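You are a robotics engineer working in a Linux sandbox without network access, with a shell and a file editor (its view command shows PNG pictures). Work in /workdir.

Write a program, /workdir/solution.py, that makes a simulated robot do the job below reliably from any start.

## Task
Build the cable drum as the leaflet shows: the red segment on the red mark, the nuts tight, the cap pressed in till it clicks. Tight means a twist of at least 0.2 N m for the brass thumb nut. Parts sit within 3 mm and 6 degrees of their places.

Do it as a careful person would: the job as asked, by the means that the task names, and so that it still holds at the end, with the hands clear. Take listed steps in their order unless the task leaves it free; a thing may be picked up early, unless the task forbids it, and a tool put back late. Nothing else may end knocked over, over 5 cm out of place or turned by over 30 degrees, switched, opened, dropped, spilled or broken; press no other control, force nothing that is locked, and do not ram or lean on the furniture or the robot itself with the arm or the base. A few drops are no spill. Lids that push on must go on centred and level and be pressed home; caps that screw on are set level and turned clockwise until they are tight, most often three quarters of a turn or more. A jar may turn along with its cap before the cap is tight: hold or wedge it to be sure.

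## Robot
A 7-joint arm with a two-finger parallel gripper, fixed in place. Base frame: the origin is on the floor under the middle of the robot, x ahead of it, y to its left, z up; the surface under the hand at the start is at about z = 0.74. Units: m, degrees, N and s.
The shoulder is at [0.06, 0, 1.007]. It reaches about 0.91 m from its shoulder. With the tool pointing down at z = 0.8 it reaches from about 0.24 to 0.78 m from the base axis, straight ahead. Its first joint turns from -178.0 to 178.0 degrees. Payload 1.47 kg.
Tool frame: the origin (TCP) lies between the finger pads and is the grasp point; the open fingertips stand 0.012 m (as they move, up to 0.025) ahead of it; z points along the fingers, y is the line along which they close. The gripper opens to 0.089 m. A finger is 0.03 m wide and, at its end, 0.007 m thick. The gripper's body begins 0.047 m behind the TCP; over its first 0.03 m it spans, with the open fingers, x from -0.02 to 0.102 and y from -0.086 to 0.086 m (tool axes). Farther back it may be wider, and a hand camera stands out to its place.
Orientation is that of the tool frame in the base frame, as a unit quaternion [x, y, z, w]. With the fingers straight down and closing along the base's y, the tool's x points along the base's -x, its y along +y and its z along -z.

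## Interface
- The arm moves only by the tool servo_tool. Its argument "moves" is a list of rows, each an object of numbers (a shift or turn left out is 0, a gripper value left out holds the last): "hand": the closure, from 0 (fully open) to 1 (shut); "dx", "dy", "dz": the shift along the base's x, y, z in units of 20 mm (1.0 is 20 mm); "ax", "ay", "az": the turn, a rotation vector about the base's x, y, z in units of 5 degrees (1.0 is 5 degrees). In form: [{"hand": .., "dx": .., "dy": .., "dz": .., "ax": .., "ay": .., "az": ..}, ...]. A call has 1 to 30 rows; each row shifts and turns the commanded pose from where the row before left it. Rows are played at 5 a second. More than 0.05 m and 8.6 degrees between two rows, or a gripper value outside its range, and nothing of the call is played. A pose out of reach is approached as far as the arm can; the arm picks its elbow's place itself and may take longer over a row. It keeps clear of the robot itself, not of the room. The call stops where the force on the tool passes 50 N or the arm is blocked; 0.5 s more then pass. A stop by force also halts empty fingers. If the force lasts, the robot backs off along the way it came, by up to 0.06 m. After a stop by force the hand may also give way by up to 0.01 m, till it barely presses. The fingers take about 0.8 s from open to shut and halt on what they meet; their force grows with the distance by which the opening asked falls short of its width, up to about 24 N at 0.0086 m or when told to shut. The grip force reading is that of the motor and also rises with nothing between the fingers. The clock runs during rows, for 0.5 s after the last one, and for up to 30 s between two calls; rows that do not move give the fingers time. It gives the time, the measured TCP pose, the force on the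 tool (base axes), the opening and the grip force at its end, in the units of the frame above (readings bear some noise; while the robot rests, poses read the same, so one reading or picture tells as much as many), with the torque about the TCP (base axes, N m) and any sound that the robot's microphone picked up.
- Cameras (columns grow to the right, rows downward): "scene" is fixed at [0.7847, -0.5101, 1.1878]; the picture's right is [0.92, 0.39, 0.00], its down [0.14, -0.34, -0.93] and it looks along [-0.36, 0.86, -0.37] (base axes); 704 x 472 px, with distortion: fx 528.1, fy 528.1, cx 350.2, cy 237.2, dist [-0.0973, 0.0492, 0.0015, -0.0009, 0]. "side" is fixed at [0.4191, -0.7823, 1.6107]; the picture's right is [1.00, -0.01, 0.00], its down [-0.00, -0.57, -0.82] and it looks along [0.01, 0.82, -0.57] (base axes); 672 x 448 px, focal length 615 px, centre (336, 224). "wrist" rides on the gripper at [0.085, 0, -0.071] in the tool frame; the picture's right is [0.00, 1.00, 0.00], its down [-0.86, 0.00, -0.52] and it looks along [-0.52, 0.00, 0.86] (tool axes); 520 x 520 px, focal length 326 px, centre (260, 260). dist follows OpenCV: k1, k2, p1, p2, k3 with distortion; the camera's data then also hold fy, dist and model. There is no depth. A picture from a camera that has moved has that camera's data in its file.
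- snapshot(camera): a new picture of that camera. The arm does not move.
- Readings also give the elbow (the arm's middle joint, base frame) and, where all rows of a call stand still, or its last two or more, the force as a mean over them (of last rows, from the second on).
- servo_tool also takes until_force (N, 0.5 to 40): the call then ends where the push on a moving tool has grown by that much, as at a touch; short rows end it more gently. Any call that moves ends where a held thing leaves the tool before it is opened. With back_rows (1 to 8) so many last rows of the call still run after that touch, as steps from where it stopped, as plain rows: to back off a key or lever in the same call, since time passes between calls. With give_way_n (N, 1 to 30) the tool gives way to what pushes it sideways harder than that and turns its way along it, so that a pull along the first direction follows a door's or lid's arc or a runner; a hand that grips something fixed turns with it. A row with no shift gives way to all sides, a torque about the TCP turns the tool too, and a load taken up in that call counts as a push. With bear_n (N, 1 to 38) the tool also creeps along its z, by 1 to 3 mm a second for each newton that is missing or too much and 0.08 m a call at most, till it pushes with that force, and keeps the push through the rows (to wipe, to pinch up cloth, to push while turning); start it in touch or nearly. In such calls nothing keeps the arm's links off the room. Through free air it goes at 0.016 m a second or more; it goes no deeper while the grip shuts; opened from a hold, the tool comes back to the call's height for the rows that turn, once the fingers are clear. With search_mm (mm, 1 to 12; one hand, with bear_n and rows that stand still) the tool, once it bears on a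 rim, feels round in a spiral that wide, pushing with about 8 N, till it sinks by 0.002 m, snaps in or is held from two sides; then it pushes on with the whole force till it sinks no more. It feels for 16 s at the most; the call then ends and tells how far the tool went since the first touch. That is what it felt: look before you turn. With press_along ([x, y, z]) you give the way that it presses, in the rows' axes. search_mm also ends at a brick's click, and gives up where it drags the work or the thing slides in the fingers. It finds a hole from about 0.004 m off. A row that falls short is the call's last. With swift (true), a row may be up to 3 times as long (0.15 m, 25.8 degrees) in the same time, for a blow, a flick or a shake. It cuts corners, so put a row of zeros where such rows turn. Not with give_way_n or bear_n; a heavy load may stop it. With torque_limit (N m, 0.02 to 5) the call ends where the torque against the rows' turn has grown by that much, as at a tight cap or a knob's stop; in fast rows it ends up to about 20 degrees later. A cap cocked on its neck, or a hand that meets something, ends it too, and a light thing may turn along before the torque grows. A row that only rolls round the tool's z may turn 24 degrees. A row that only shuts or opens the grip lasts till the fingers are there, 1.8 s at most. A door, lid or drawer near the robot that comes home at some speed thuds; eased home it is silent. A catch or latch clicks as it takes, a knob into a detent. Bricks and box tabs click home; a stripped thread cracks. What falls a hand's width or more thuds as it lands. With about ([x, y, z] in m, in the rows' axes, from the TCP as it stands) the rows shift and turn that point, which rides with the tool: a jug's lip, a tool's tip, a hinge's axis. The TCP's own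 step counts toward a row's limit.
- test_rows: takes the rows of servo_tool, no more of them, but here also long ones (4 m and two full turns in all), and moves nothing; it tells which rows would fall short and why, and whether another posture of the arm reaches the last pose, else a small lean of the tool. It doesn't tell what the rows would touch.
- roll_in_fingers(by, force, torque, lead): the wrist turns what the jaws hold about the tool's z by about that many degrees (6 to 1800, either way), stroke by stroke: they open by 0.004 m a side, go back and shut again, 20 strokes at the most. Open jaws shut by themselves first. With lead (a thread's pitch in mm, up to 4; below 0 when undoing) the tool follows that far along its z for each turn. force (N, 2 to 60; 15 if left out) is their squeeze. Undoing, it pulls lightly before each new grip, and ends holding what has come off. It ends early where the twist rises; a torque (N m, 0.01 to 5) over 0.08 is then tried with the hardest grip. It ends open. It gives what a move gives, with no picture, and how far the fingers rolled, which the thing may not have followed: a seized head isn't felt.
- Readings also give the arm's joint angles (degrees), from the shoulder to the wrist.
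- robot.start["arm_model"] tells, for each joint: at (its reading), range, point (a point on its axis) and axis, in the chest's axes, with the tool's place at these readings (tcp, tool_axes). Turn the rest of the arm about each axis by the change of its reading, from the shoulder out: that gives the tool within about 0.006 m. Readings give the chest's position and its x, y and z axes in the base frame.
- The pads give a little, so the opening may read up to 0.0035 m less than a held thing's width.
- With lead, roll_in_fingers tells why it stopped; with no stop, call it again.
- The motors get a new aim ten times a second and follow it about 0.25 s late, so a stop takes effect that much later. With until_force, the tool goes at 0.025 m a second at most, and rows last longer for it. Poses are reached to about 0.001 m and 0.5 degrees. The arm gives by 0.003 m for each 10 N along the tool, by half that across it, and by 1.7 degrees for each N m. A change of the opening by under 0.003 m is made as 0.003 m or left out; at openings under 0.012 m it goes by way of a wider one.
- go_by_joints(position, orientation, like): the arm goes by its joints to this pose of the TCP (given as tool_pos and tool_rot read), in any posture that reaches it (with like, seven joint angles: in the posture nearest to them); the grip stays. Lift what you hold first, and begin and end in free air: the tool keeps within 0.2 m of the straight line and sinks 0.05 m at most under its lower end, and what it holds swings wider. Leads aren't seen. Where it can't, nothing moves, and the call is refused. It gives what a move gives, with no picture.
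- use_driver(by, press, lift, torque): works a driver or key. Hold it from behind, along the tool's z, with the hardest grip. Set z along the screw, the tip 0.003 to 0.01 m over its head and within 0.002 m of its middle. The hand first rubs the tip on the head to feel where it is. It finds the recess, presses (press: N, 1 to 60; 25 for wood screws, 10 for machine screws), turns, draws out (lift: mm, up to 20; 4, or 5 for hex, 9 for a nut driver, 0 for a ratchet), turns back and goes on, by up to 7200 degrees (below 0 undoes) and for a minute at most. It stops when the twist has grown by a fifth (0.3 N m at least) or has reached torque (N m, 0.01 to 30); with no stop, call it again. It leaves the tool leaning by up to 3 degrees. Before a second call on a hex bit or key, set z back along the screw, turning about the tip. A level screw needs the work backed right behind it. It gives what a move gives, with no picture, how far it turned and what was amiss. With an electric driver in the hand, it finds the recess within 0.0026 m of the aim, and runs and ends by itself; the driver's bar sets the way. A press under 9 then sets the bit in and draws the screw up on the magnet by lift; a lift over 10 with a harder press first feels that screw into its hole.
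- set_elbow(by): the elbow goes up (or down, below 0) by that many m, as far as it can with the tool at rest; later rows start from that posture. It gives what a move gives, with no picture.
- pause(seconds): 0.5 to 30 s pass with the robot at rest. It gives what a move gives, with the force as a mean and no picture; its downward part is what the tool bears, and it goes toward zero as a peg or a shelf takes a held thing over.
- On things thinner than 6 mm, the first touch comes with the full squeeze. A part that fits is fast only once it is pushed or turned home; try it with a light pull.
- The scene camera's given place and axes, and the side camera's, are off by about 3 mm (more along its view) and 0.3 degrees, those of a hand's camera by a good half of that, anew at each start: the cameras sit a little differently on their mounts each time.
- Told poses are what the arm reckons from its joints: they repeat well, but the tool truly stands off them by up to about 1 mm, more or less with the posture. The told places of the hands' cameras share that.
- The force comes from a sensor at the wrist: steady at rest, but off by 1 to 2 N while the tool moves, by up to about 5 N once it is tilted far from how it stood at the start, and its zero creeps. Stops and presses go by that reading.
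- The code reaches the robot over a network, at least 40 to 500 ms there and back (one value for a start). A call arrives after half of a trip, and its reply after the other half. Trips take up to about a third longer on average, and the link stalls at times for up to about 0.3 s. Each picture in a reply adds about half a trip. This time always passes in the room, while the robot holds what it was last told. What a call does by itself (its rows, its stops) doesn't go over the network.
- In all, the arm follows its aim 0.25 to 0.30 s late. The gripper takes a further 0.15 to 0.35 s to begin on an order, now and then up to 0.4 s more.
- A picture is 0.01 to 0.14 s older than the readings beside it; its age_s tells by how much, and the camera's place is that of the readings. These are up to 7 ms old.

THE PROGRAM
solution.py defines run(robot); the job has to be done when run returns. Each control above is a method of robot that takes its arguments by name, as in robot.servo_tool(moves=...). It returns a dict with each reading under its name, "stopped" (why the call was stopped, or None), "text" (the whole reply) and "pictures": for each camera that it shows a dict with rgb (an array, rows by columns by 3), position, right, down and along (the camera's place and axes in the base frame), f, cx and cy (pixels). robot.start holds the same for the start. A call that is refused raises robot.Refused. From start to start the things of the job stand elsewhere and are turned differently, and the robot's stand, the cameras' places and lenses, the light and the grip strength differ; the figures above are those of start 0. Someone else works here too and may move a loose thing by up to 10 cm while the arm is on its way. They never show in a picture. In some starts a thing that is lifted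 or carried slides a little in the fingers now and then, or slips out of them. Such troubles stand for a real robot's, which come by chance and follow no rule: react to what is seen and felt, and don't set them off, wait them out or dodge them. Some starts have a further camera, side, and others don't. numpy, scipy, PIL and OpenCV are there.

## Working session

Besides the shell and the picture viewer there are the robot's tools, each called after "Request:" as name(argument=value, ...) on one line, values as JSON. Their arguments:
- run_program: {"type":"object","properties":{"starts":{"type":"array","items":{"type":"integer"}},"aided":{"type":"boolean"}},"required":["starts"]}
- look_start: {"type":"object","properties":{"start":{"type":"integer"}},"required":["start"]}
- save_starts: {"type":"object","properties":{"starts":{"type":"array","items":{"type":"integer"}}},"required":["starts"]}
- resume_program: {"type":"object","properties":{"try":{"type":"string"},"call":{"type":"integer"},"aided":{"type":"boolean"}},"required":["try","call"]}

Start 0 reads:
t: 0.0
tool_pos: [0.4039, 0.2258, 1.0612]
tool_rot: [0.0, 1.0, 0.0, 0.0]
wrist_force: [0.0, 0.0, 0.0]
torque: [0.0, 0.0, 0.0]
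opening: 0.0887
grasp_force: 0.0
joint angles: [53.1, -13.9, -17.4, 115.3, -4.2, 78.0, -143.0]
elbow: [0.0603, -0.0269, 1.3031]
chest position: [0.0002, -0.0, 1.0071]
chest axes: [[1.0, -0.0002, 0.0], [0.0002, 1.0, 0.0], [0.0, 0.0, 1.0]]
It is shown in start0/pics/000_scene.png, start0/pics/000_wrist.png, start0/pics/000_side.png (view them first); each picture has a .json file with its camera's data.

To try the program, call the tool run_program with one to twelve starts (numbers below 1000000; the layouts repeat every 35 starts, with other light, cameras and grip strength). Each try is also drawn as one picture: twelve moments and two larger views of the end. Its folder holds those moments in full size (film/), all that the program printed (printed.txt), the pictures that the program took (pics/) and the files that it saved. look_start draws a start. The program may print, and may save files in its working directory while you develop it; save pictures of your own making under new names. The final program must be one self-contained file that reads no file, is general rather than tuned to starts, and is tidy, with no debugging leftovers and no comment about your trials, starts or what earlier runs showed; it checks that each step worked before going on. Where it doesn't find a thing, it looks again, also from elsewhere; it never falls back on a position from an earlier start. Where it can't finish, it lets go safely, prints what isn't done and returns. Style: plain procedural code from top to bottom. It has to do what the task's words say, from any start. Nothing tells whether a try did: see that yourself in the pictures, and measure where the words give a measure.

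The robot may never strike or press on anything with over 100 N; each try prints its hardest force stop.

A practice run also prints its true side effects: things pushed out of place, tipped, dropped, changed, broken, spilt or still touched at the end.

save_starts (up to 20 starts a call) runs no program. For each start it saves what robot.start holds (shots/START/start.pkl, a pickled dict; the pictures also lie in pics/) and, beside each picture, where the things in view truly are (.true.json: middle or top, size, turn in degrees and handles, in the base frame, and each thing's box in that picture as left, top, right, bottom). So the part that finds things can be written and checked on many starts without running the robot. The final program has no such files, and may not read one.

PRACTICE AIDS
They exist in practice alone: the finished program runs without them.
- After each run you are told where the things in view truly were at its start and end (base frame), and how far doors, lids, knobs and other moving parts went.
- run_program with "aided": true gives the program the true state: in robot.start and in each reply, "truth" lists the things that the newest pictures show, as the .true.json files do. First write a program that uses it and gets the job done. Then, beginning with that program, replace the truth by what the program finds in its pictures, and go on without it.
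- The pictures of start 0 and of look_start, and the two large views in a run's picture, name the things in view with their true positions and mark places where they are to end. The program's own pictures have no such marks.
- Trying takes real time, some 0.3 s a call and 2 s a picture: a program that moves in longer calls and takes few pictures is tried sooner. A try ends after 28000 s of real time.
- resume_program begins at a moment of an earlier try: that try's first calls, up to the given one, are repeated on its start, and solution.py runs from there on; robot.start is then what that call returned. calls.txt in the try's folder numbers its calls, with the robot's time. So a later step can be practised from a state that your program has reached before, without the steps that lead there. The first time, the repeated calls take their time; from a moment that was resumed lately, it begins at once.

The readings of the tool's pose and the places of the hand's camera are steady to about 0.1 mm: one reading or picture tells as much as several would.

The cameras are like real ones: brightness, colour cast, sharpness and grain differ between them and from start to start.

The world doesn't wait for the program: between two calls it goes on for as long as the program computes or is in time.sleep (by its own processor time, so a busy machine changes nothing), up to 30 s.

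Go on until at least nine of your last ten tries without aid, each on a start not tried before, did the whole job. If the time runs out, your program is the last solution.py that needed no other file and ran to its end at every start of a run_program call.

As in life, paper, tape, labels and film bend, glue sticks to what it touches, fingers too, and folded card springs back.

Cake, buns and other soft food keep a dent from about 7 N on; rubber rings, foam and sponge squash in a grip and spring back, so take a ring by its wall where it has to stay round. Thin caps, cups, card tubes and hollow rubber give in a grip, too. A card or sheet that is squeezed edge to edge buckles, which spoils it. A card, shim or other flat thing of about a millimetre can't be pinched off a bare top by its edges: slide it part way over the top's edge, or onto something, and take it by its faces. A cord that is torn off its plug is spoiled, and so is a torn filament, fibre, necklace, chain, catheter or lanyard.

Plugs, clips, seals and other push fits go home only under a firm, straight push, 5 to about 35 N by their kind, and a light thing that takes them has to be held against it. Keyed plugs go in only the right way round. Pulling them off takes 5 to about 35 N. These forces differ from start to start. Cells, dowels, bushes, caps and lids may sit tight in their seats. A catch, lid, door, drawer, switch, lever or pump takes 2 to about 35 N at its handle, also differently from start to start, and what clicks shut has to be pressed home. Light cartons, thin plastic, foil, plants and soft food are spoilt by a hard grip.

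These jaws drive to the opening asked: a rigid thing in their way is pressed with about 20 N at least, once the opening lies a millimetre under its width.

```bash
cd /workdir; ls -laR . | head -60; cat start0/pics/*.json; nproc; free -g; python3 -c "import cv2, scipy, numpy; print(cv2.__version__, scipy.__version__, numpy.__version__)"
```

```text
.:
total 16
drwxr-xr-x  4 agent agent 4096 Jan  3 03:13 .
drwxr-xr-x 22 root  root  4096 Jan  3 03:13 ..
drwxr-xr-x  2 agent agent 4096 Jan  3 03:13 pics
drwxr-xr-x  3 agent agent 4096 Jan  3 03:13 start0

./pics:
total 8
drwxr-xr-x 2 agent agent 4096 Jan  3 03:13 .
drwxr-xr-x 4 agent agent 4096 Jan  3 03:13 ..

./start0:
total 12
drwxr-xr-x 3 agent agent 4096 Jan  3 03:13 .
drwxr-xr-x 4 agent agent 4096 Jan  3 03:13 ..
drwxr-xr-x 2 agent agent 4096 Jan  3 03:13 pics

./start0/pics:
total 1412
drwxr-xr-x 2 agent agent   4096 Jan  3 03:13 .
drwxr-xr-x 3 agent agent   4096 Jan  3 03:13 ..
-rw-r--r-- 1 agent agent    277 Jan  1  1970 000_scene.json
-rw-r--r-- 1 agent agent 511315 Jan  1  1970 000_scene.png
-rw-r--r-- 1 agent agent    196 Jan  1  1970 000_side.json
-rw-r--r-- 1 agent agent 487902 Jan  1  1970 000_side.png
-rw-r--r-- 1 agent agent    197 Jan  1  1970 000_wrist.json
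-rw-r--r-- 1 agent agent 419076 Jan  1  1970 000_wrist.png
{"position": [0.7847, -0.5101, 1.1878], "right": [0.9211, 0.3894, 0.0], "down": [0.1445, -0.3419, -0.9286], "along": [-0.3615, 0.8553, -0.3712], "f": 528.1, "cx": 350.2, "cy": 237.2, "fy": 528.1, "dist": [-0.0973, 0.0492, 0.0015, -0.0009, 0], "model": "radial", "age_s": 0.071}{"position": [0.4191, -0.7823, 1.6107], "right": [1.0, -0.0068, 0.0], "down": [-0.0039, -0.5714, -0.8207], "along": [0.0056, 0.8207, -0.5714], "f": 615.4, "cx": 336.0, "cy": 224.0, "age_s": 0.066}{"position": [0.3186, 0.2269, 1.1325], "right": [-0.0004, 1.0, -0.0009], "down": [0.8554, 0.0008, 0.5179], "along": [0.5179, -0.0006, -0.8554], "f": 325.7, "cx": 260.0, "cy": 260.0, "age_s": 0.061}2
               total        used        free      shared  buff/cache   available
Mem:               3           0           3           0           0           3
Swap:              0           0           0
4.12.0 1.16.1 2.3.5
```

View /workdir/start0/pics/000_scene.png

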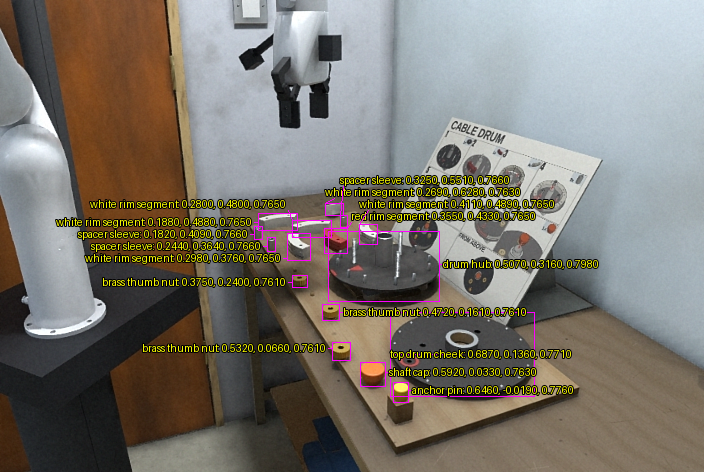

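View /workdir/start0/pics/000_wrist.png

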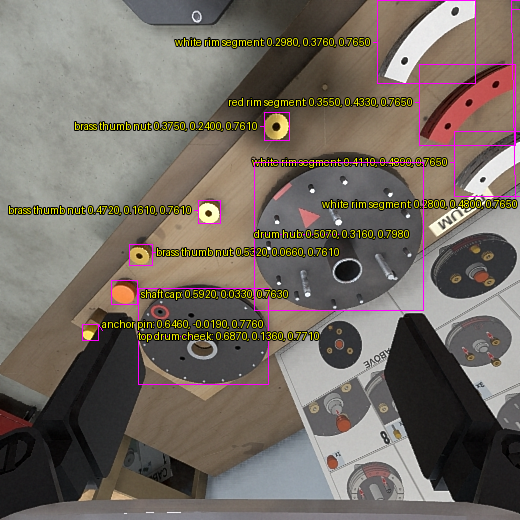

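View /workdir/start0/pics/000_side.png

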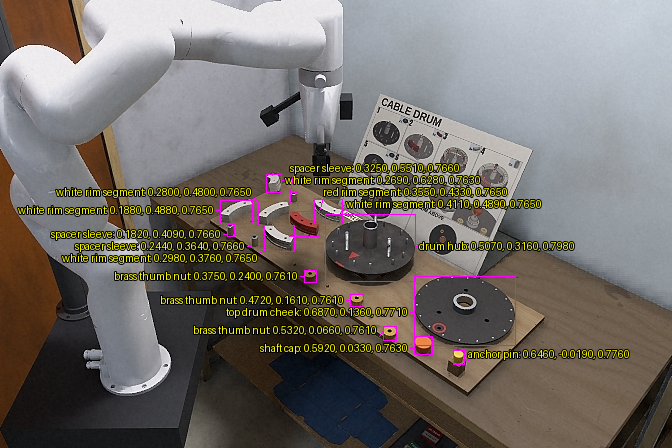

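Request:
save_starts(starts=[0,1,2,3,4,5,6,7,8,9,10,11,12,13,14,15,16,17,18,19])

```text
shots/0: start.pkl, pics/000_scene.true.json, pics/000_wrist.true.json, pics/000_side.true.json
shots/1: start.pkl, pics/000_scene.true.json, pics/000_wrist.true.json, pics/000_side.true.json
shots/2: start.pkl, pics/000_scene.true.json, pics/000_wrist.true.json, pics/000_side.true.json
shots/3: start.pkl, pics/000_scene.true.json, pics/000_wrist.true.json, pics/000_side.true.json
shots/4: start.pkl, pics/000_scene.true.json, pics/000_wrist.true.json, pics/000_side.true.json
shots/5: start.pkl, pics/000_scene.true.json, pics/000_wrist.true.json, pics/000_side.true.json
shots/6: start.pkl, pics/000_scene.true.json, pics/000_wrist.true.json, pics/000_side.true.json
shots/7: start.pkl, pics/000_scene.true.json, pics/000_wrist.true.json, pics/000_side.true.json
shots/8: start.pkl, pics/000_scene.true.json, pics/000_wrist.true.json, pics/000_side.true.json
shots/9: start.pkl, pics/000_scene.true.json, pics/000_wrist.true.json, pics/000_side.true.json
shots/10: start.pkl, pics/000_scene.true.json, pics/000_wrist.true.json, pics/000_side.true.json
shots/11: start.pkl, pics/000_scene.true.json, pics/000_wrist.true.json, pics/000_side.true.json
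shots/12: start.pkl, pics/000_scene.true.json, pics/000_wrist.true.json, pics/000_side.true.json
shots/13: start.pkl, pics/000_scene.true.json, pics/000_wrist.true.json, pics/000_side.true.json
shots/14: start.pkl, pics/000_scene.true.json, pics/000_wrist.true.json, pics/000_side.true.json
shots/15: start.pkl, pics/000_scene.true.json, pics/000_wrist.true.json, pics/000_side.true.json
shots/16: start.pkl, pics/000_scene.true.json, pics/000_wrist.true.json, pics/000_side.true.json
shots/17: start.pkl, pics/000_scene.true.json, pics/000_wrist.true.json, pics/000_side.true.json
shots/18: start.pkl, pics/000_scene.true.json, pics/000_wrist.true.json, pics/000_side.true.json
shots/19: start.pkl, pics/000_scene.true.json, pics/000_wrist.true.json, pics/000_side.true.json
```

Request:
save_starts(starts=[20,21,22,23,24,25,26,27,28,29,30,31,32,33,34])

```text
shots/20: start.pkl, pics/000_scene.true.json, pics/000_wrist.true.json, pics/000_side.true.json
shots/21: start.pkl, pics/000_scene.true.json, pics/000_wrist.true.json, pics/000_side.true.json
shots/22: start.pkl, pics/000_scene.true.json, pics/000_wrist.true.json, pics/000_side.true.json
shots/23: start.pkl, pics/000_scene.true.json, pics/000_wrist.true.json, pics/000_side.true.json
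shots/24: start.pkl, pics/000_scene.true.json, pics/000_wrist.true.json, pics/000_side.true.json
shots/25: start.pkl, pics/000_scene.true.json, pics/000_wrist.true.json, pics/000_side.true.json
shots/26: start.pkl, pics/000_scene.true.json, pics/000_wrist.true.json, pics/000_side.true.json
shots/27: start.pkl, pics/000_scene.true.json, pics/000_wrist.true.json, pics/000_side.true.json
shots/28: start.pkl, pics/000_scene.true.json, pics/000_wrist.true.json, pics/000_side.true.json
shots/29: start.pkl, pics/000_scene.true.json, pics/000_wrist.true.json, pics/000_side.true.json
shots/30: start.pkl, pics/000_scene.true.json, pics/000_wrist.true.json, pics/000_side.true.json
shots/31: start.pkl, pics/000_scene.true.json, pics/000_wrist.true.json, pics/000_side.true.json
shots/32: start.pkl, pics/000_scene.true.json, pics/000_wrist.true.json, pics/000_side.true.json
shots/33: start.pkl, pics/000_scene.true.json, pics/000_wrist.true.json, pics/000_side.true.json
shots/34: start.pkl, pics/000_scene.true.json, pics/000_wrist.true.json, pics/000_side.true.json
```

```bash
cd /workdir; ls shots/0 shots/0/pics; cat shots/0/pics/000_scene.true.json; python3 -c "
import pickle
s=pickle.load(open('shots/0/start.pkl','rb'))
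for k,v in s.items():
    if k!='pictures': print(k,':',v)
for k,v in s['pictures'].items():
    print(k,{a:(b if a!='rgb' else b.shape) for a,b in v.items()})
"
```

```text
shots/0:
pics
start.pkl

shots/0/pics:
000_scene.json
000_scene.png
000_scene.true.json
000_side.json
000_side.png
000_side.true.json
000_wrist.json
000_wrist.png
000_wrist.true.json
{"time_s": 0.0, "things": [{"name": "red rim segment", "centre": [0.355, 0.433, 0.765], "size": [0.092, 0.031, 0.024], "yaw": -43.0, "tilt": 0, "foot_top_z": [0.753, 0.777], "box": [324, 228, 347, 253]}, {"name": "white rim segment", "centre": [0.28, 0.48, 0.765], "size": [0.092, 0.031, 0.024], "yaw": -136.0, "tilt": 0, "foot_top_z": [0.753, 0.777], "box": [292, 220, 331, 237]}, {"name": "white rim segment", "centre": [0.411, 0.489, 0.765], "size": [0.092, 0.031, 0.024], "yaw": -47.0, "tilt": 0, "foot_top_z": [0.753, 0.777], "box": [359, 224, 377, 244]}, {"name": "white rim segment", "centre": [0.269, 0.628, 0.763], "size": [0.092, 0.031, 0.024], "yaw": 100.0, "tilt": 18, "foot_top_z": [0.737, 0.789], "box": [325, 203, 343, 215]}, {"name": "white rim segment", "centre": [0.298, 0.376, 0.765], "size": [0.092, 0.031, 0.024], "yaw": -44.0, "tilt": 0, "foot_top_z": [0.753, 0.777], "box": [287, 233, 310, 260]}, {"name": "white rim segment", "centre": [0.188, 0.488, 0.765], "size": [0.092, 0.031, 0.024], "yaw": -136.0, "tilt": 0, "foot_top_z": [0.753, 0.777], "box": [258, 213, 297, 230]}, {"name": "top drum cheek", "centre": [0.687, 0.136, 0.771], "size": [0.2, 0.2, 0.02], "yaw": -45.0, "tilt": 0, "foot_top_z": [0.761, 0.781], "box": [390, 312, 534, 396]}, {"name": "spacer sleeve", "centre": [0.182, 0.409, 0.766], "size": [0.016, 0.016, 0.024], "yaw": 127.0, "tilt": 0, "foot_top_z": [0.753, 0.778], "box": [254, 226, 262, 239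]}, {"name": "spacer sleeve", "centre": [0.244, 0.364, 0.766], "size": [0.016, 0.016, 0.024], "yaw": 123.0, "tilt": 0, "foot_top_z": [0.753, 0.778], "box": [267, 237, 275, 251]}, {"name": "spacer sleeve", "centre": [0.325, 0.551, 0.766], "size": [0.016, 0.016, 0.024], "yaw": -119.0, "tilt": 0, "foot_top_z": [0.753, 0.778], "box": [340, 215, 347, 227]}, {"name": "anchor pin", "centre": [0.646, -0.019, 0.776], "size": [0.018, 0.018, 0.041], "yaw": -45.0, "tilt": 0, "foot_top_z": [0.755, 0.796], "box": [393, 382, 408, 402]}, {"name": "brass thumb nut", "centre": [0.375, 0.24, 0.761], "size": [0.026, 0.026, 0.016], "yaw": -72.0, "tilt": 0, "foot_top_z": [0.753, 0.769], "box": [292, 275, 307, 287]}, {"name": "brass thumb nut", "centre": [0.472, 0.161, 0.761], "size": [0.026, 0.026, 0.016], "yaw": 71.0, "tilt": 0, "foot_top_z": [0.753, 0.769], "box": [322, 304, 339, 320]}, {"name": "brass thumb nut", "centre": [0.532, 0.066, 0.761], "size": [0.026, 0.026, 0.016], "yaw": 120.0, "tilt": 0, "foot_top_z": [0.753, 0.769], "box": [332, 342, 350, 360]}, {"name": "shaft cap", "centre": [0.592, 0.033, 0.763], "size": [0.032, 0.032, 0.02], "yaw": -45.0, "tilt": 0, "foot_top_z": [0.753, 0.773], "box": [360, 362, 385, 386]}, {"name": "drum hub", "centre": [0.507, 0.316, 0.798], "size": [0.2, 0.2, 0.09], "yaw": -45.0, "tilt": 0, "foot_top_z": [0.753, 0.843], "box": [328, 231, 439, 301]}]}stopped : None
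text : t: 0.0
tool_pos: [0.4039, 0.2258, 1.0612]
tool_rot: [0.0, 1.0, 0.0, 0.0]
wrist_force: [0.0, 0.0, 0.0]
torque: [0.0, 0.0, 0.0]
opening: 0.0887
grasp_force: 0.0
joint angles: [53.1, -13.9, -17.4, 115.3, -4.2, 78.0, -143.0]
elbow: [0.0603, -0.0269, 1.3031]
chest position: [0.0002, -0.0, 1.0071]
chest axes: [[1.0, -0.0002, 0.0], [0.0002, 1.0, 0.0], [0.0, 0.0, 1.0]]
t : 0.0
tool_pos : [0.4039, 0.2258, 1.0612]
tool_rot : [0.0, 1.0, 0.0, 0.0]
wrist_force : [0.0, 0.0, 0.0]
torque : [0.0, 0.0, 0.0]
opening : 0.0887
grasp_force : 0.0
joint angles : [53.1, -13.9, -17.4, 115.3, -4.2, 78.0, -143.0]
elbow : [0.0603, -0.0269, 1.3031]
chest position : [0.0002, -0.0, 1.0071]
chest axes : [[1.0, -0.0002, 0.0], [0.0002, 1.0, 0.0], [0.0, 0.0, 1.0]]
arm_model : {'at': [53.12, -13.89, -17.45, 115.25, -4.22, 78.05, -142.96], 'range': [[-175.0, 175.0], [-116.0, 118.0], [-175.0, 175.0], [-3.0, 181.0], [-175.0, 175.0], [-95.0, 178.0], [-175.0, 175.0]], 'point': [[0.06, 0.0, 0.0], [0.06, 0.0, 0.0], [0.0178, -0.0563, 0.2844], [0.0596, -0.0268, 0.2965], [0.3433, 0.1801, 0.3012], [0.3433, 0.1801, 0.3012], [0.404, 0.2258, 0.2042]], 'axis': [[0.0, 0.0, 1.0], [-0.7999, 0.6001, 0.0], [-0.1441, -0.192, 0.9708], [-0.5884, 0.8053, 0.072], [0.781, 0.5892, -0.207], [-0.6022, 0.7983, 0.0], [0.0001, 0.0, -1.0]], 'slides': [False, False, False, False, False, False, False], 'tcp': [0.404, 0.2258, 0.0544], 'tool_axes': [[-1.0, 0.0001, -0.0001], [0.0001, 1.0, 0.0001], [0.0001, 0.0, -1.0]]}
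scene {'position': array([ 0.7847, -0.5101,  1.1878]), 'right': array([0.9211, 0.3894, 0.    ]), 'down': array([ 0.1445, -0.3419, -0.9286]), 'along': array([-0.3615,  0.8553, -0.3712]), 'f': 528.1, 'cx': 350.2, 'cy': 237.2, 'fy': 528.1, 'dist': array([-0.0973,  0.0492,  0.0015, -0.0009,  0.    ]), 'model': 'radial', 'age_s': 0.071, 'rgb': (472, 704, 3)}
wrist {'position': array([0.3186, 0.2269, 1.1325]), 'right': array([-4.e-04,  1.e+00, -9.e-04]), 'down': array([8.554e-01, 8.000e-04, 5.179e-01]), 'along': array([ 5.179e-01, -6.000e-04, -8.554e-01]), 'f': 325.7, 'cx': 260.0, 'cy': 260.0, 'age_s': 0.061, 'rgb': (520, 520, 3)}
side {'position': array([ 0.4191, -0.7823,  1.6107]), 'right': array([ 1.    , -0.0068,  0.    ]), 'down': array([-0.0039, -0.5714, -0.8207]), 'along': array([ 0.0056,  0.8207, -0.5714]), 'f': 615.4, 'cx': 336.0, 'cy': 224.0, 'age_s': 0.066, 'rgb': (448, 672, 3)}
```

```bash
cd /workdir; mkdir -p dev view; cat > dev/mont.py <<'E'
import pickle,sys,numpy as np,cv2
def mont(cam,starts,out,cols=3,scale=1):
    ims=[]
    for s in starts:
        p=pickle.load(open(f'shots/{s}/start.pkl','rb'))['pictures']
        im=p[cam]['rgb'][:,:,::-1].copy()
        cv2.putText(im,str(s),(5,25),0,0.9,(0,255,255),2)
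        ims.append(im)
    H=max(i.shape[0] for i in ims);W=max(i.shape[1] for i in ims)
    rows=(len(ims)+cols-1)//cols
    M=np.zeros((rows*H,cols*W,3),np.uint8)
    for k,i in enumerate(ims):
        M[k//cols*H:k//cols*H+i.shape[0],k%cols*W:k%cols*W+i.shape[1]]=i
    cv2.imwrite(out,cv2.resize(M,None,fx=scale,fy=scale,interpolation=cv2.INTER_AREA))
mont('scene',range(0,9),'view/m0.png')
mont('wrist',range(0,12),'view/m1.png',4)
E
python3 dev/mont.py; python3 - <<'E'
import pickle,json
for s in range(35):
    st=pickle.load(open(f'/workdir/shots/{s}/start.pkl','rb'))
    T={}
    import glob
    best=max((json.load(open(f))['things'] for f in glob.glob(f'/workdir/shots/{s}/pics/*.true.json')),key=len)
    hub=[t for t in best if t['name']=='drum hub'][0]
    ch=[t for t in best if t['name']=='top drum cheek']
    from collections import Counter
    print(s,list(st['pictures']),st['tool_pos'],st['tool_rot'],hub['centre'],hub['yaw'],hub['size'],ch[0]['centre'] if ch else None,ch[0]['yaw'] if ch else None,len(best),st['pictures']['wrist']['f'],st['pictures']['wrist']['rgb'].shape,st['pictures']['wrist'].get('dist'))
E
```

```text
0 ['scene', 'wrist', 'side'] [0.4039, 0.2258, 1.0612] [0.0, 1.0, 0.0, 0.0] [0.507, 0.316, 0.798] -45.0 [0.2, 0.2, 0.09] [0.687, 0.136, 0.771] -45.0 16 325.7 (520, 520, 3) NoneTraceback (most recent call last):
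  File "<stdin>", line 7, in <module>
IndexError: list index out of range
```

View /workdir/view/m0.png

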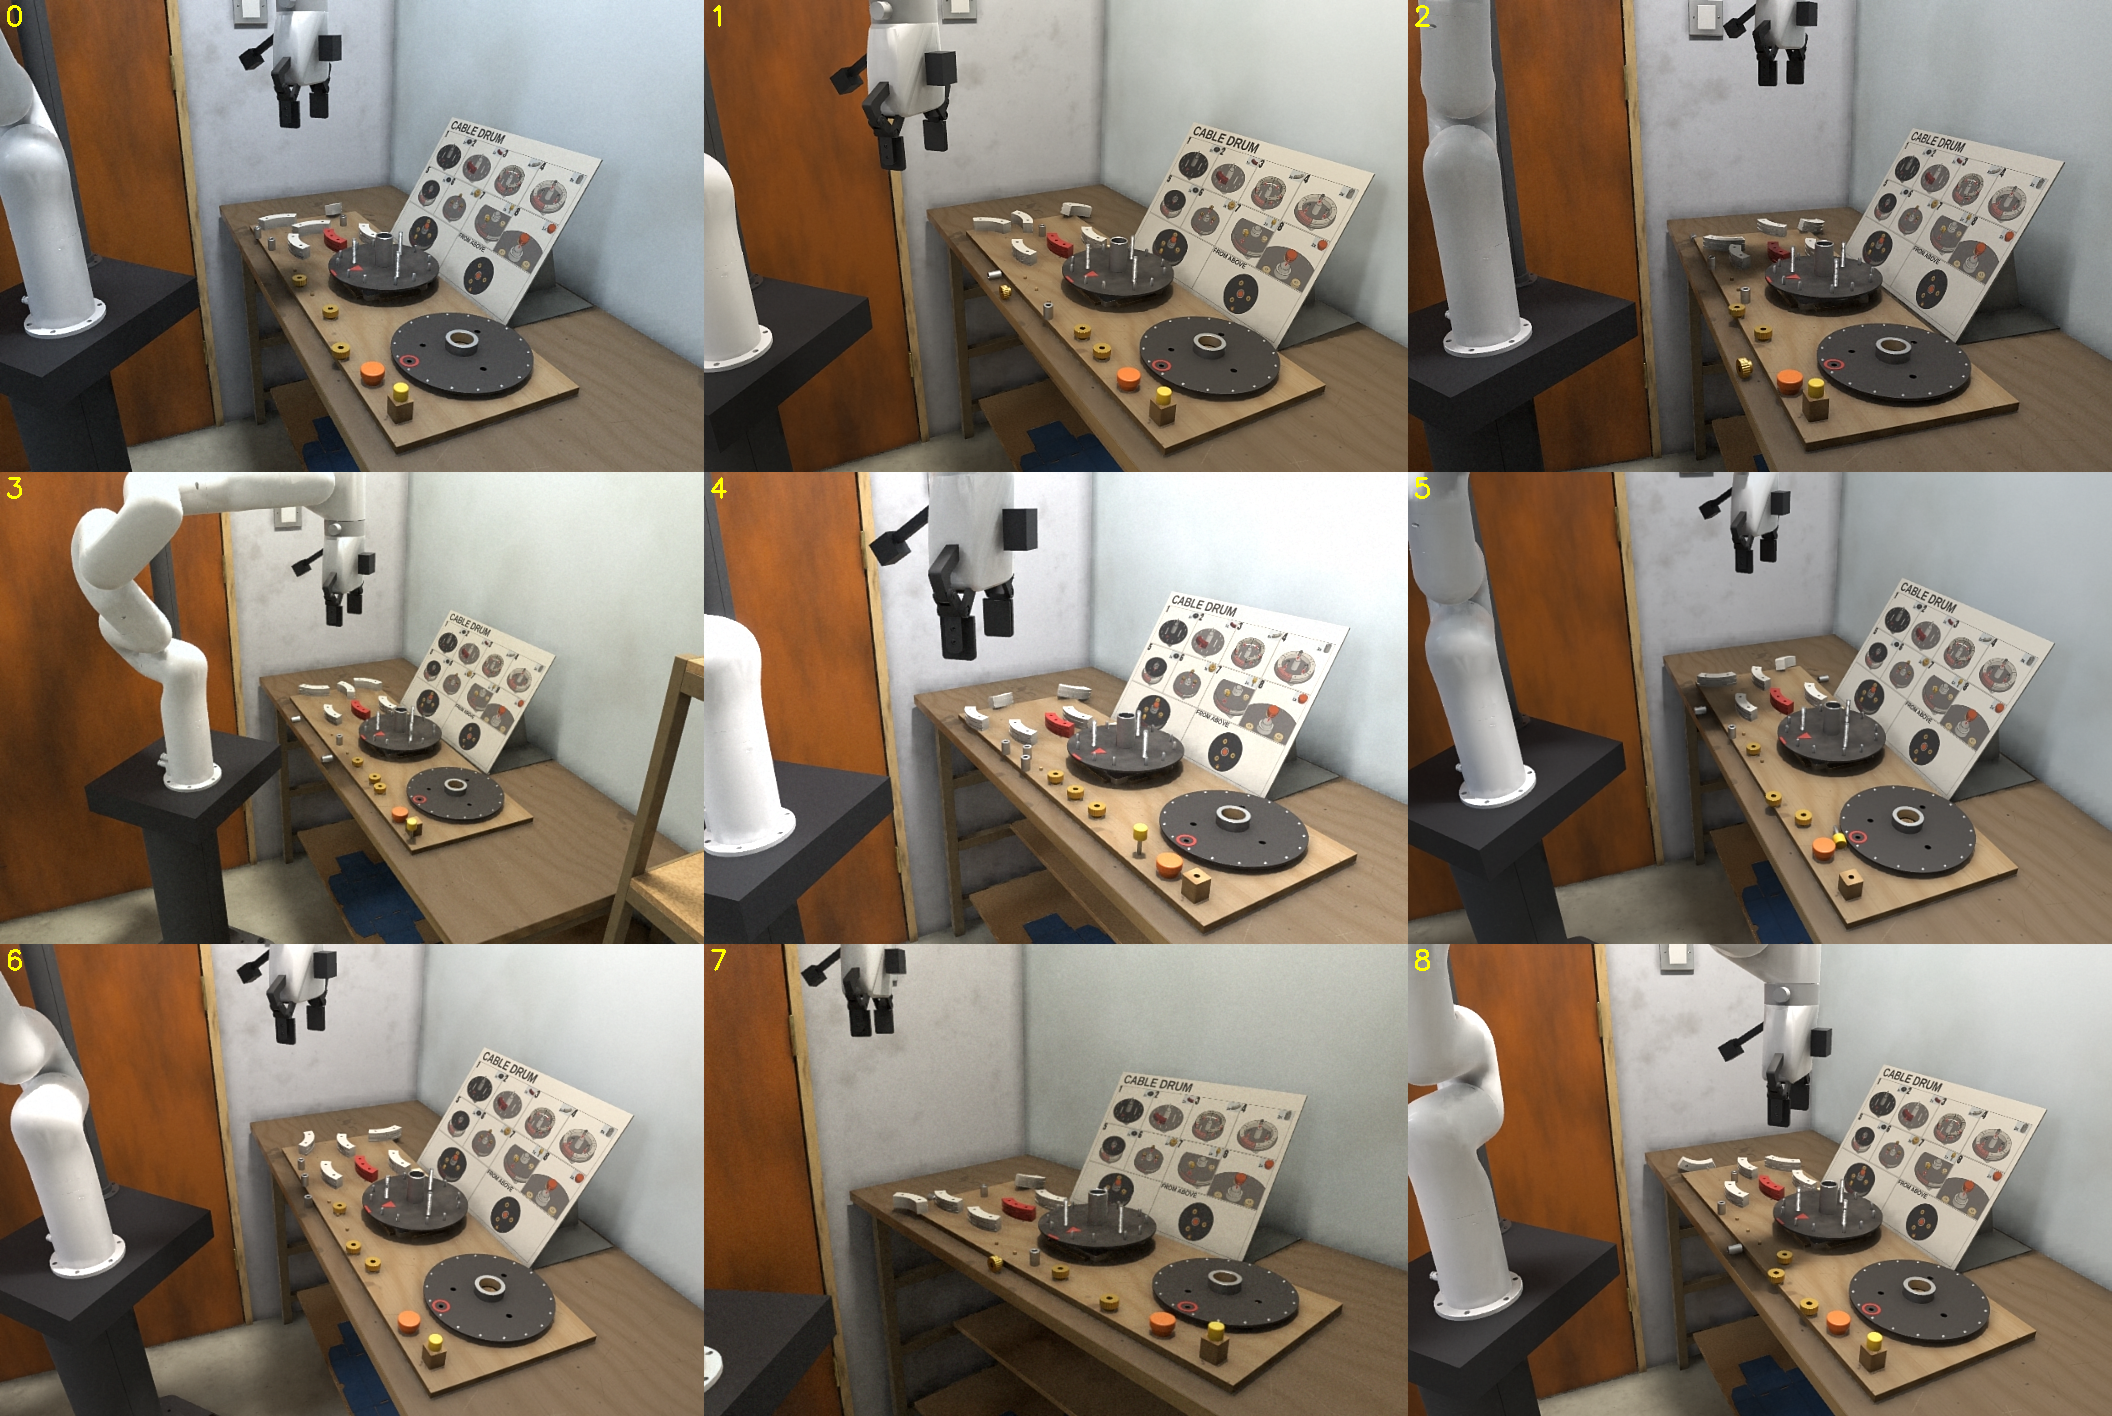

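View /workdir/view/m1.png

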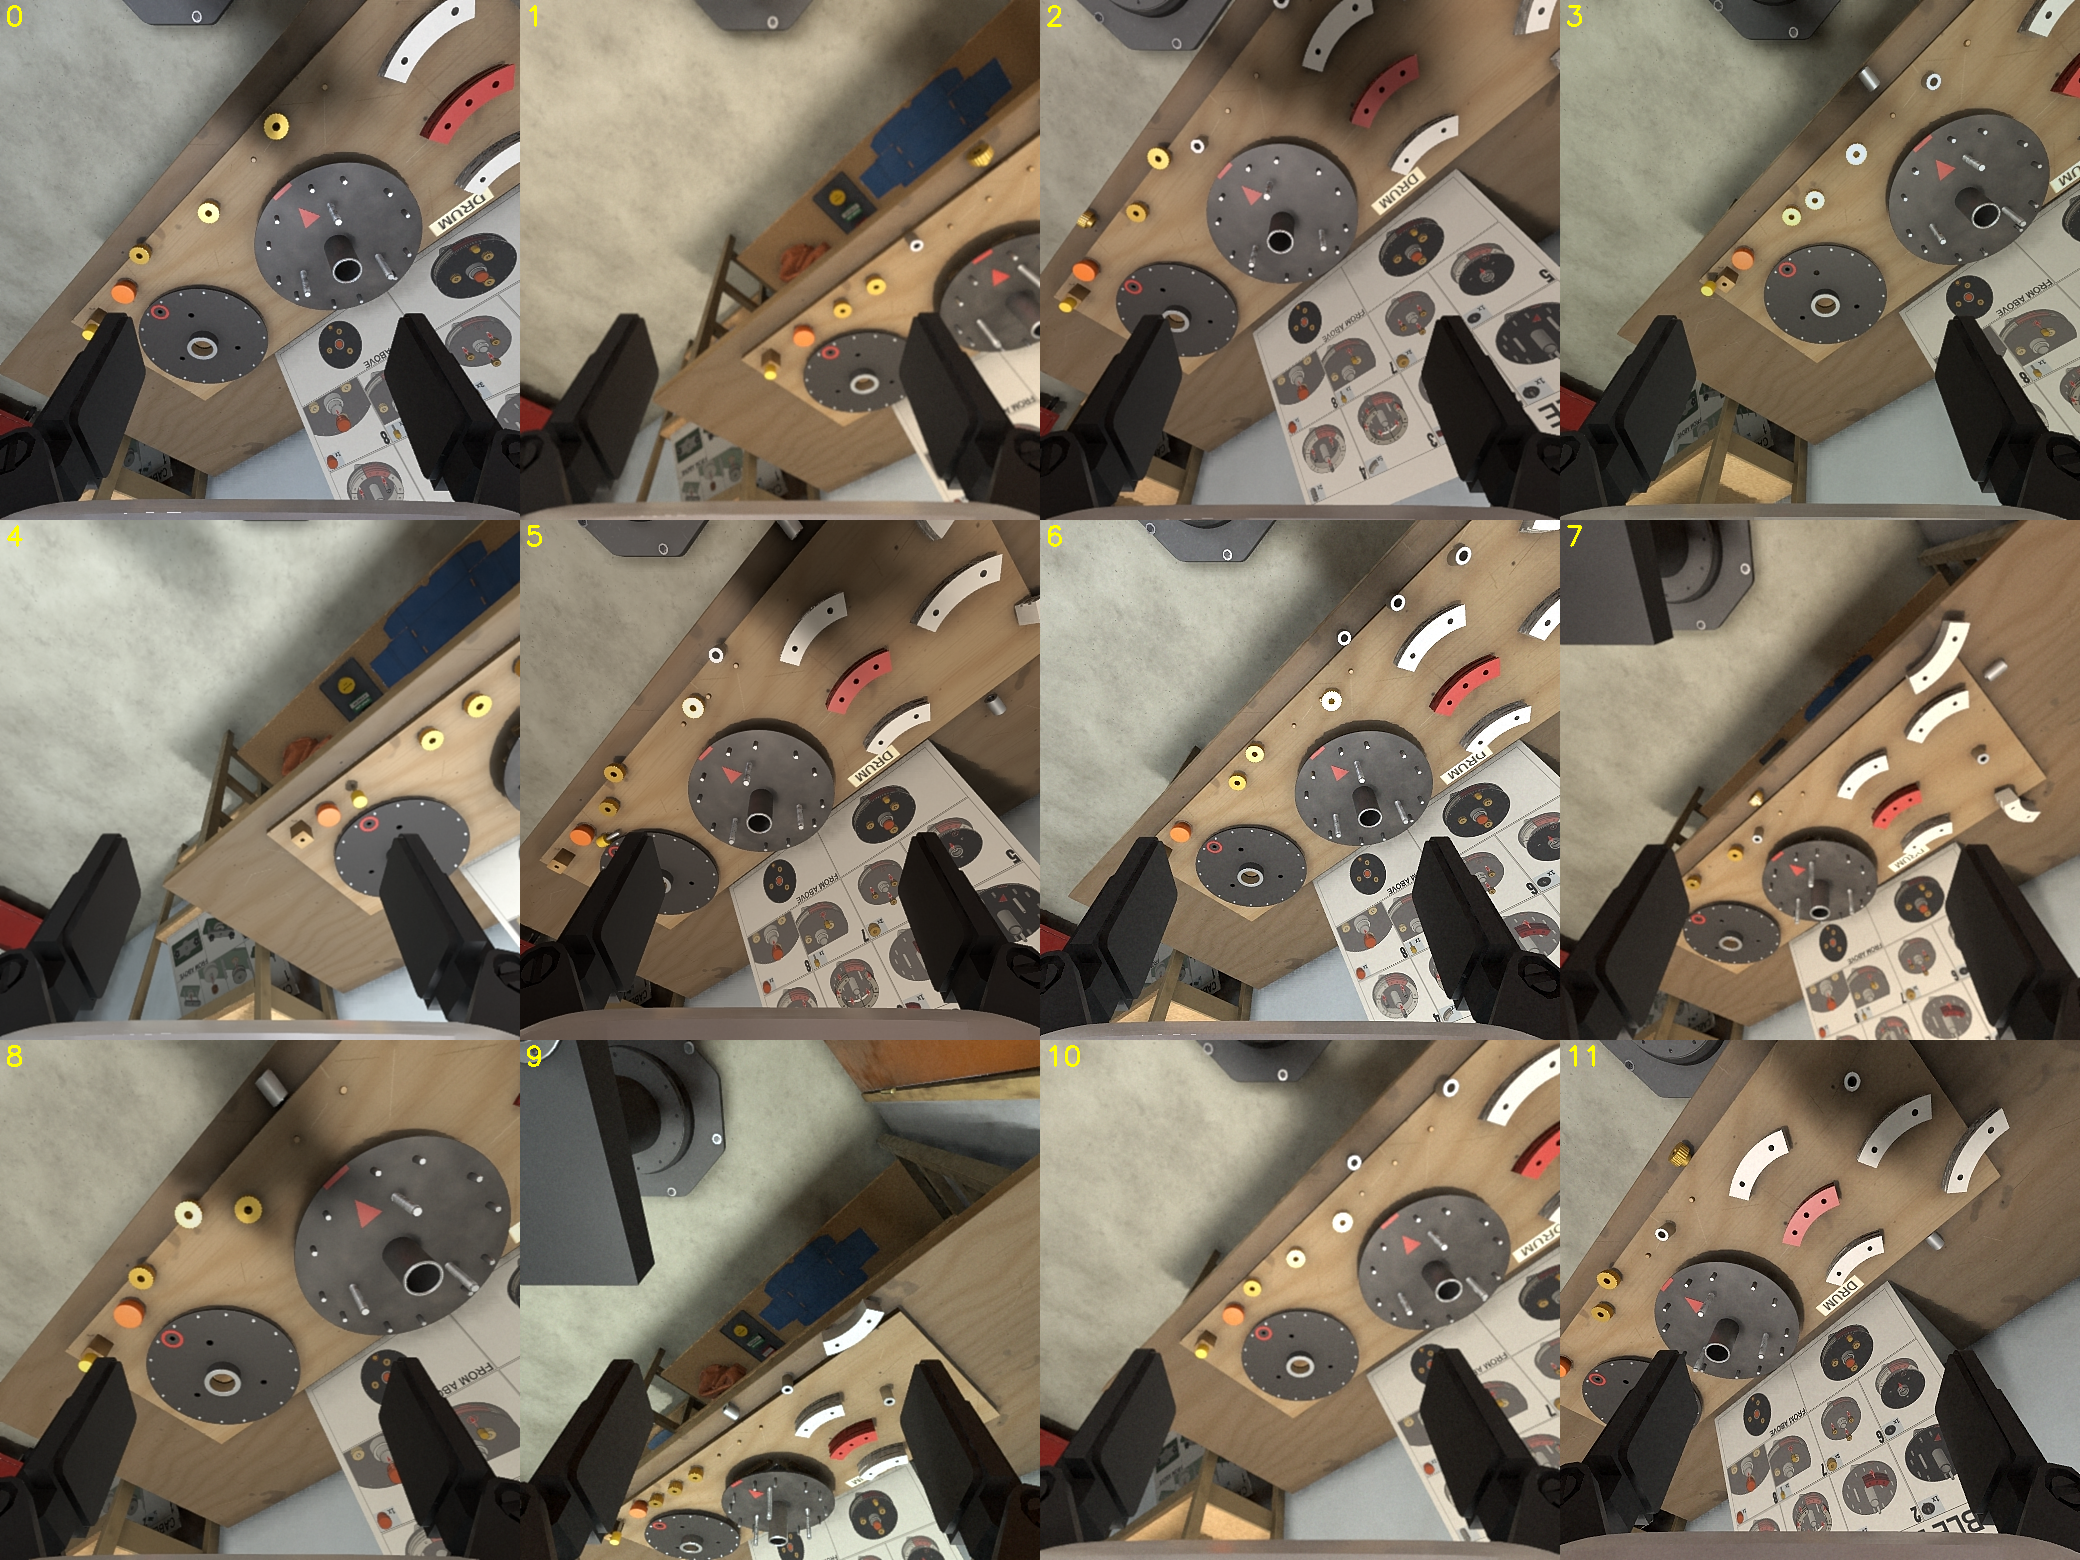

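```bash
cd /workdir; cat > dev/truth.py <<'E'
import pickle,json,glob,numpy as np
def truth(s):
    out=[]
    for f in sorted(glob.glob(f'/workdir/shots/{s}/pics/*.true.json')):
        for t in json.load(open(f))['things']:
            if not any(o['name']==t['name'] and o['centre']==t['centre'] for o in out): out.append(t)
    return out
if __name__=='__main__':
  names=set()
  for s in range(35):
    st=pickle.load(open(f'/workdir/shots/{s}/start.pkl','rb'))
    T=truth(s)
    names|={t['name'] for t in T}
    hub=[t for t in T if t['name']=='drum hub']
    ch=[t for t in T if t['name']=='top drum cheek']
    w=st['pictures']['wrist']
    print(s,len(st['pictures']),st['tool_pos'],'hub',(hub[0]['centre'],hub[0]['yaw']) if hub else None,'ch',(ch[0]['centre'],ch[0]['yaw']) if ch else None,len(T),w['f'],w.get('dist'), round(st['arm_model']['point'][0][0],3), st['chest position'])
  print(names)
E
python3 dev/truth.py; cat shots/1/pics/000_scene.true.json
```

```text
0 3 [0.4039, 0.2258, 1.0612] hub ([0.507, 0.316, 0.798], -45.0) ch ([0.687, 0.136, 0.771], -45.0) 16 325.7 None 0.06 [0.0002, -0.0, 1.0071]
1 3 [0.3882, 0.0675, 1.0632] hub None ch ([0.758, 0.206, 0.771], -45.0) 15 325.7 None 0.06 [-0.0002, 0.0001, 1.0069]
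2 3 [0.3411, 0.4107, 1.111] hub ([0.436, 0.387, 0.798], -45.0) ch ([0.617, 0.206, 0.771], -45.0) 16 325.7 None 0.06 [-0.0001, -0.0, 1.007]
3 3 [0.3747, 0.1252, 1.1148] hub ([0.436, 0.316, 0.798], -45.0) ch ([0.617, 0.136, 0.771], -45.0) 16 325.7 None 0.06 [-0.0001, 0.0001, 1.0068]
4 3 [0.4556, -0.0431, 1.0594] hub None ch ([0.723, 0.171, 0.771], -45.0) 15 325.7 None 0.06 [0.0001, -0.0001, 1.0071]
5 3 [0.3774, 0.3776, 1.0821] hub ([0.542, 0.351, 0.798], -45.0) ch ([0.723, 0.171, 0.771], -45.0) 16 325.7 None 0.06 [0.0, 0.0, 1.0071]
6 3 [0.365, 0.2575, 1.1111] hub ([0.542, 0.351, 0.798], -45.0) ch ([0.723, 0.171, 0.771], -45.0) 16 325.7 None 0.06 [0.0, -0.0001, 1.0072]
7 3 [0.1798, 0.4194, 1.1104] hub None ch ([0.723, 0.242, 0.771], -45.0) 15 325.7 None 0.06 [-0.0001, -0.0, 1.0071]
8 3 [0.4697, 0.2528, 1.0086] hub ([0.507, 0.387, 0.798], -45.0) ch ([0.687, 0.206, 0.771], -45.0) 16 325.7 None 0.06 [0.0001, 0.0001, 1.0071]
9 3 [0.0564, 0.3877, 1.0236] hub None ch ([0.758, 0.206, 0.771], -45.0) 16 325.7 None 0.06 [0.0, 0.0001, 1.0069]
10 3 [0.3594, 0.0999, 1.1146] hub ([0.472, 0.281, 0.798], -45.0) ch ([0.652, 0.1, 0.771], -45.0) 16 325.7 None 0.06 [-0.0001, 0.0001, 1.007]
11 3 [0.3235, 0.3737, 1.085] hub ([0.507, 0.245, 0.798], -45.0) ch ([0.687, 0.065, 0.771], -45.0) 16 325.7 None 0.06 [-0.0001, 0.0002, 1.0069]
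12 3 [0.2397, 0.3529, 1.0792] hub ([0.472, 0.422, 0.798], -45.0) ch ([0.652, 0.242, 0.771], -45.0) 16 325.7 None 0.06 [-0.0001, 0.0002, 1.007]
13 3 [0.2311, 0.3339, 1.0052] hub None ch ([0.793, 0.171, 0.771], -45.0) 16 325.7 None 0.06 [0.0001, 0.0001, 1.0068]
14 3 [-0.0037, 0.4457, 1.0423] hub None ch ([0.581, 0.171, 0.771], -45.0) 15 325.7 None 0.06 [-0.0, 0.0001, 1.0068]
15 3 [0.328, 0.1621, 1.0141] hub None ch ([0.723, 0.242, 0.771], -45.0) 16 325.7 None 0.06 [-0.0, 0.0, 1.007]
16 3 [0.1115, 0.4263, 1.0081] hub None ch ([0.723, 0.242, 0.771], -45.0) 15 325.7 None 0.06 [-0.0001, -0.0, 1.0071]
17 3 [0.2528, 0.2558, 1.0065] hub None ch ([0.793, 0.171, 0.771], -45.0) 16 325.7 None 0.06 [-0.0, 0.0, 1.0069]
18 3 [0.2914, 0.4133, 1.0915] hub ([0.507, 0.387, 0.798], -45.0) ch ([0.687, 0.206, 0.771], -45.0) 16 325.7 None 0.06 [0.0001, 0.0001, 1.007]
19 3 [0.1152, 0.4712, 1.1059] hub None ch ([0.758, 0.136, 0.771], -45.0) 15 325.7 None 0.06 [0.0, -0.0001, 1.0068]
20 3 [0.3731, 0.3727, 1.03] hub ([0.613, 0.351, 0.798], -45.0) ch ([0.793, 0.171, 0.771], -45.0) 16 325.7 None 0.06 [0.0, 0.0001, 1.0068]
21 3 [0.4495, 0.1099, 1.0098] hub None ch ([0.793, 0.171, 0.771], -45.0) 16 325.7 None 0.06 [-0.0, -0.0002, 1.0071]
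22 3 [0.4393, 0.2784, 1.037] hub ([0.542, 0.21, 0.798], -45.0) ch ([0.723, 0.03, 0.771], -45.0) 16 325.7 None 0.06 [-0.0, 0.0001, 1.0068]
23 3 [0.4594, 0.0323, 1.1049] hub None ch ([0.687, 0.206, 0.771], -45.0) 15 325.7 None 0.06 [0.0, 0.0, 1.007]
24 3 [0.2884, 0.2904, 1.0126] hub ([0.507, 0.387, 0.798], -45.0) ch ([0.687, 0.206, 0.771], -45.0) 16 325.7 None 0.06 [-0.0, 0.0001, 1.0072]
25 3 [0.4082, 0.1534, 1.0717] hub ([0.613, 0.351, 0.798], -45.0) ch ([0.793, 0.171, 0.771], -45.0) 16 325.7 None 0.06 [0.0002, -0.0001, 1.0069]
26 3 [0.3132, 0.2996, 1.0225] hub ([0.542, 0.21, 0.798], -45.0) ch ([0.723, 0.03, 0.771], -45.0) 16 325.7 None 0.06 [-0.0, 0.0, 1.0074]
27 3 [0.4505, -0.1048, 1.0235] hub None ch ([0.758, 0.065, 0.771], -45.0) 16 325.7 None 0.06 [0.0001, -0.0001, 1.0071]
28 3 [0.1634, 0.4574, 1.0827] hub ([0.401, 0.351, 0.798], -45.0) ch ([0.581, 0.171, 0.771], -45.0) 16 325.7 None 0.06 [0.0001, -0.0001, 1.007]
29 3 [0.2627, 0.288, 1.0342] hub ([0.542, 0.351, 0.798], -45.0) ch ([0.723, 0.171, 0.771], -45.0) 16 325.7 None 0.06 [0.0001, -0.0001, 1.0072]
30 3 [0.2045, 0.3011, 1.0208] hub ([0.401, 0.351, 0.798], -45.0) ch ([0.581, 0.171, 0.771], -45.0) 16 325.7 None 0.06 [0.0001, 0.0002, 1.007]
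31 3 [0.2852, 0.4355, 1.0073] hub ([0.507, 0.245, 0.798], -45.0) ch ([0.687, 0.065, 0.771], -45.0) 16 325.7 None 0.06 [-0.0001, 0.0001, 1.0071]
32 3 [0.3254, 0.3993, 1.0521] hub ([0.472, 0.351, 0.798], -45.0) ch ([0.652, 0.171, 0.771], -45.0) 16 325.7 None 0.06 [0.0, 0.0, 1.007]
33 3 [0.12, 0.4772, 1.0665] hub None ch ([0.758, 0.206, 0.771], -45.0) 15 325.7 None 0.06 [0.0, 0.0001, 1.0069]
34 3 [0.3875, -0.0598, 1.0676] hub None ch ([0.687, 0.136, 0.771], -45.0) 15 325.7 None 0.06 [-0.0001, -0.0001, 1.0071]
{'brass thumb nut', 'brown closet door', 'drum hub', 'shaft cap', 'anchor pin', 'white rim segment', 'drum parts board', 'spacer sleeve', 'red rim segment', 'top drum cheek'}
{"time_s": 0.0, "things": [{"name": "red rim segment", "centre": [0.425, 0.503, 0.765], "size": [0.092, 0.031, 0.024], "yaw": -43.0, "tilt": 0, "foot_top_z": [0.753, 0.777], "box": [343, 233, 370, 258]}, {"name": "white rim segment", "centre": [0.305, 0.606, 0.765], "size": [0.092, 0.031, 0.024], "yaw": 135.0, "tilt": 0, "foot_top_z": [0.753, 0.777], "box": [307, 210, 329, 233]}, {"name": "white rim segment", "centre": [0.482, 0.56, 0.765], "size": [0.092, 0.031, 0.024], "yaw": -47.0, "tilt": 0, "foot_top_z": [0.753, 0.777], "box": [377, 226, 403, 249]}, {"name": "white rim segment", "centre": [0.394, 0.727, 0.764], "size": [0.092, 0.031, 0.024], "yaw": -121.0, "tilt": 17, "foot_top_z": [0.739, 0.79], "box": [356, 202, 388, 217]}, {"name": "white rim segment", "centre": [0.369, 0.447, 0.765], "size": [0.092, 0.031, 0.024], "yaw": -44.0, "tilt": 0, "foot_top_z": [0.753, 0.777], "box": [308, 239, 333, 266]}, {"name": "white rim segment", "centre": [0.246, 0.562, 0.765], "size": [0.092, 0.031, 0.024], "yaw": -177.0, "tilt": 0, "foot_top_z": [0.753, 0.777], "box": [269, 217, 307, 234]}, {"name": "top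 drum cheek", "centre": [0.758, 0.206, 0.771], "size": [0.2, 0.2, 0.02], "yaw": -45.0, "tilt": 0, "foot_top_z": [0.761, 0.781], "box": [435, 315, 577, 397]}, {"name": "spacer sleeve", "centre": [0.366, 0.568, 0.766], "size": [0.016, 0.016, 0.024], "yaw": 17.0, "tilt": 0, "foot_top_z": [0.753, 0.778], "box": [334, 224, 342, 237]}, {"name": "spacer sleeve", "centre": [0.499, 0.239, 0.766], "size": [0.016, 0.016, 0.024], "yaw": 54.0, "tilt": 0, "foot_top_z": [0.753, 0.778], "box": [339, 303, 349, 320]}, {"name": "spacer sleeve", "centre": [0.344, 0.364, 0.748], "size": [0.016, 0.016, 0.024], "yaw": -46.0, "tilt": 90, "foot_top_z": [0.736, 0.759], "box": [283, 270, 298, 281]}, {"name": "anchor pin", "centre": [0.717, 0.052, 0.776], "size": [0.018, 0.018, 0.041], "yaw": -45.0, "tilt": 0, "foot_top_z": [0.755, 0.796], "box": [452, 386, 468, 406]}, {"name": "brass thumb nut", "centre": [0.396, 0.3, 0.752], "size": [0.026, 0.026, 0.016], "yaw": 136.0, "tilt": 90, "foot_top_z": [0.737, 0.768], "box": [295, 285, 308, 300]}, {"name": "brass thumb nut", "centre": [0.569, 0.201, 0.761], "size": [0.026, 0.026, 0.016], "yaw": -45.0, "tilt": 0, "foot_top_z": [0.753, 0.769], "box": [370, 324, 387, 340]}, {"name": "brass thumb nut", "centre": [0.611, 0.158, 0.761], "size": [0.026, 0.026, 0.016], "yaw": -45.0, "tilt": 0, "foot_top_z": [0.753, 0.769], "box": [389, 343, 407, 360]}, {"name": "shaft cap", "centre": [0.663, 0.104, 0.763], "size": [0.032, 0.032, 0.02], "yaw": -45.0, "tilt": 0, "foot_top_z": [0.753, 0.773], "box": [413, 367, 437, 392]}]}
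```

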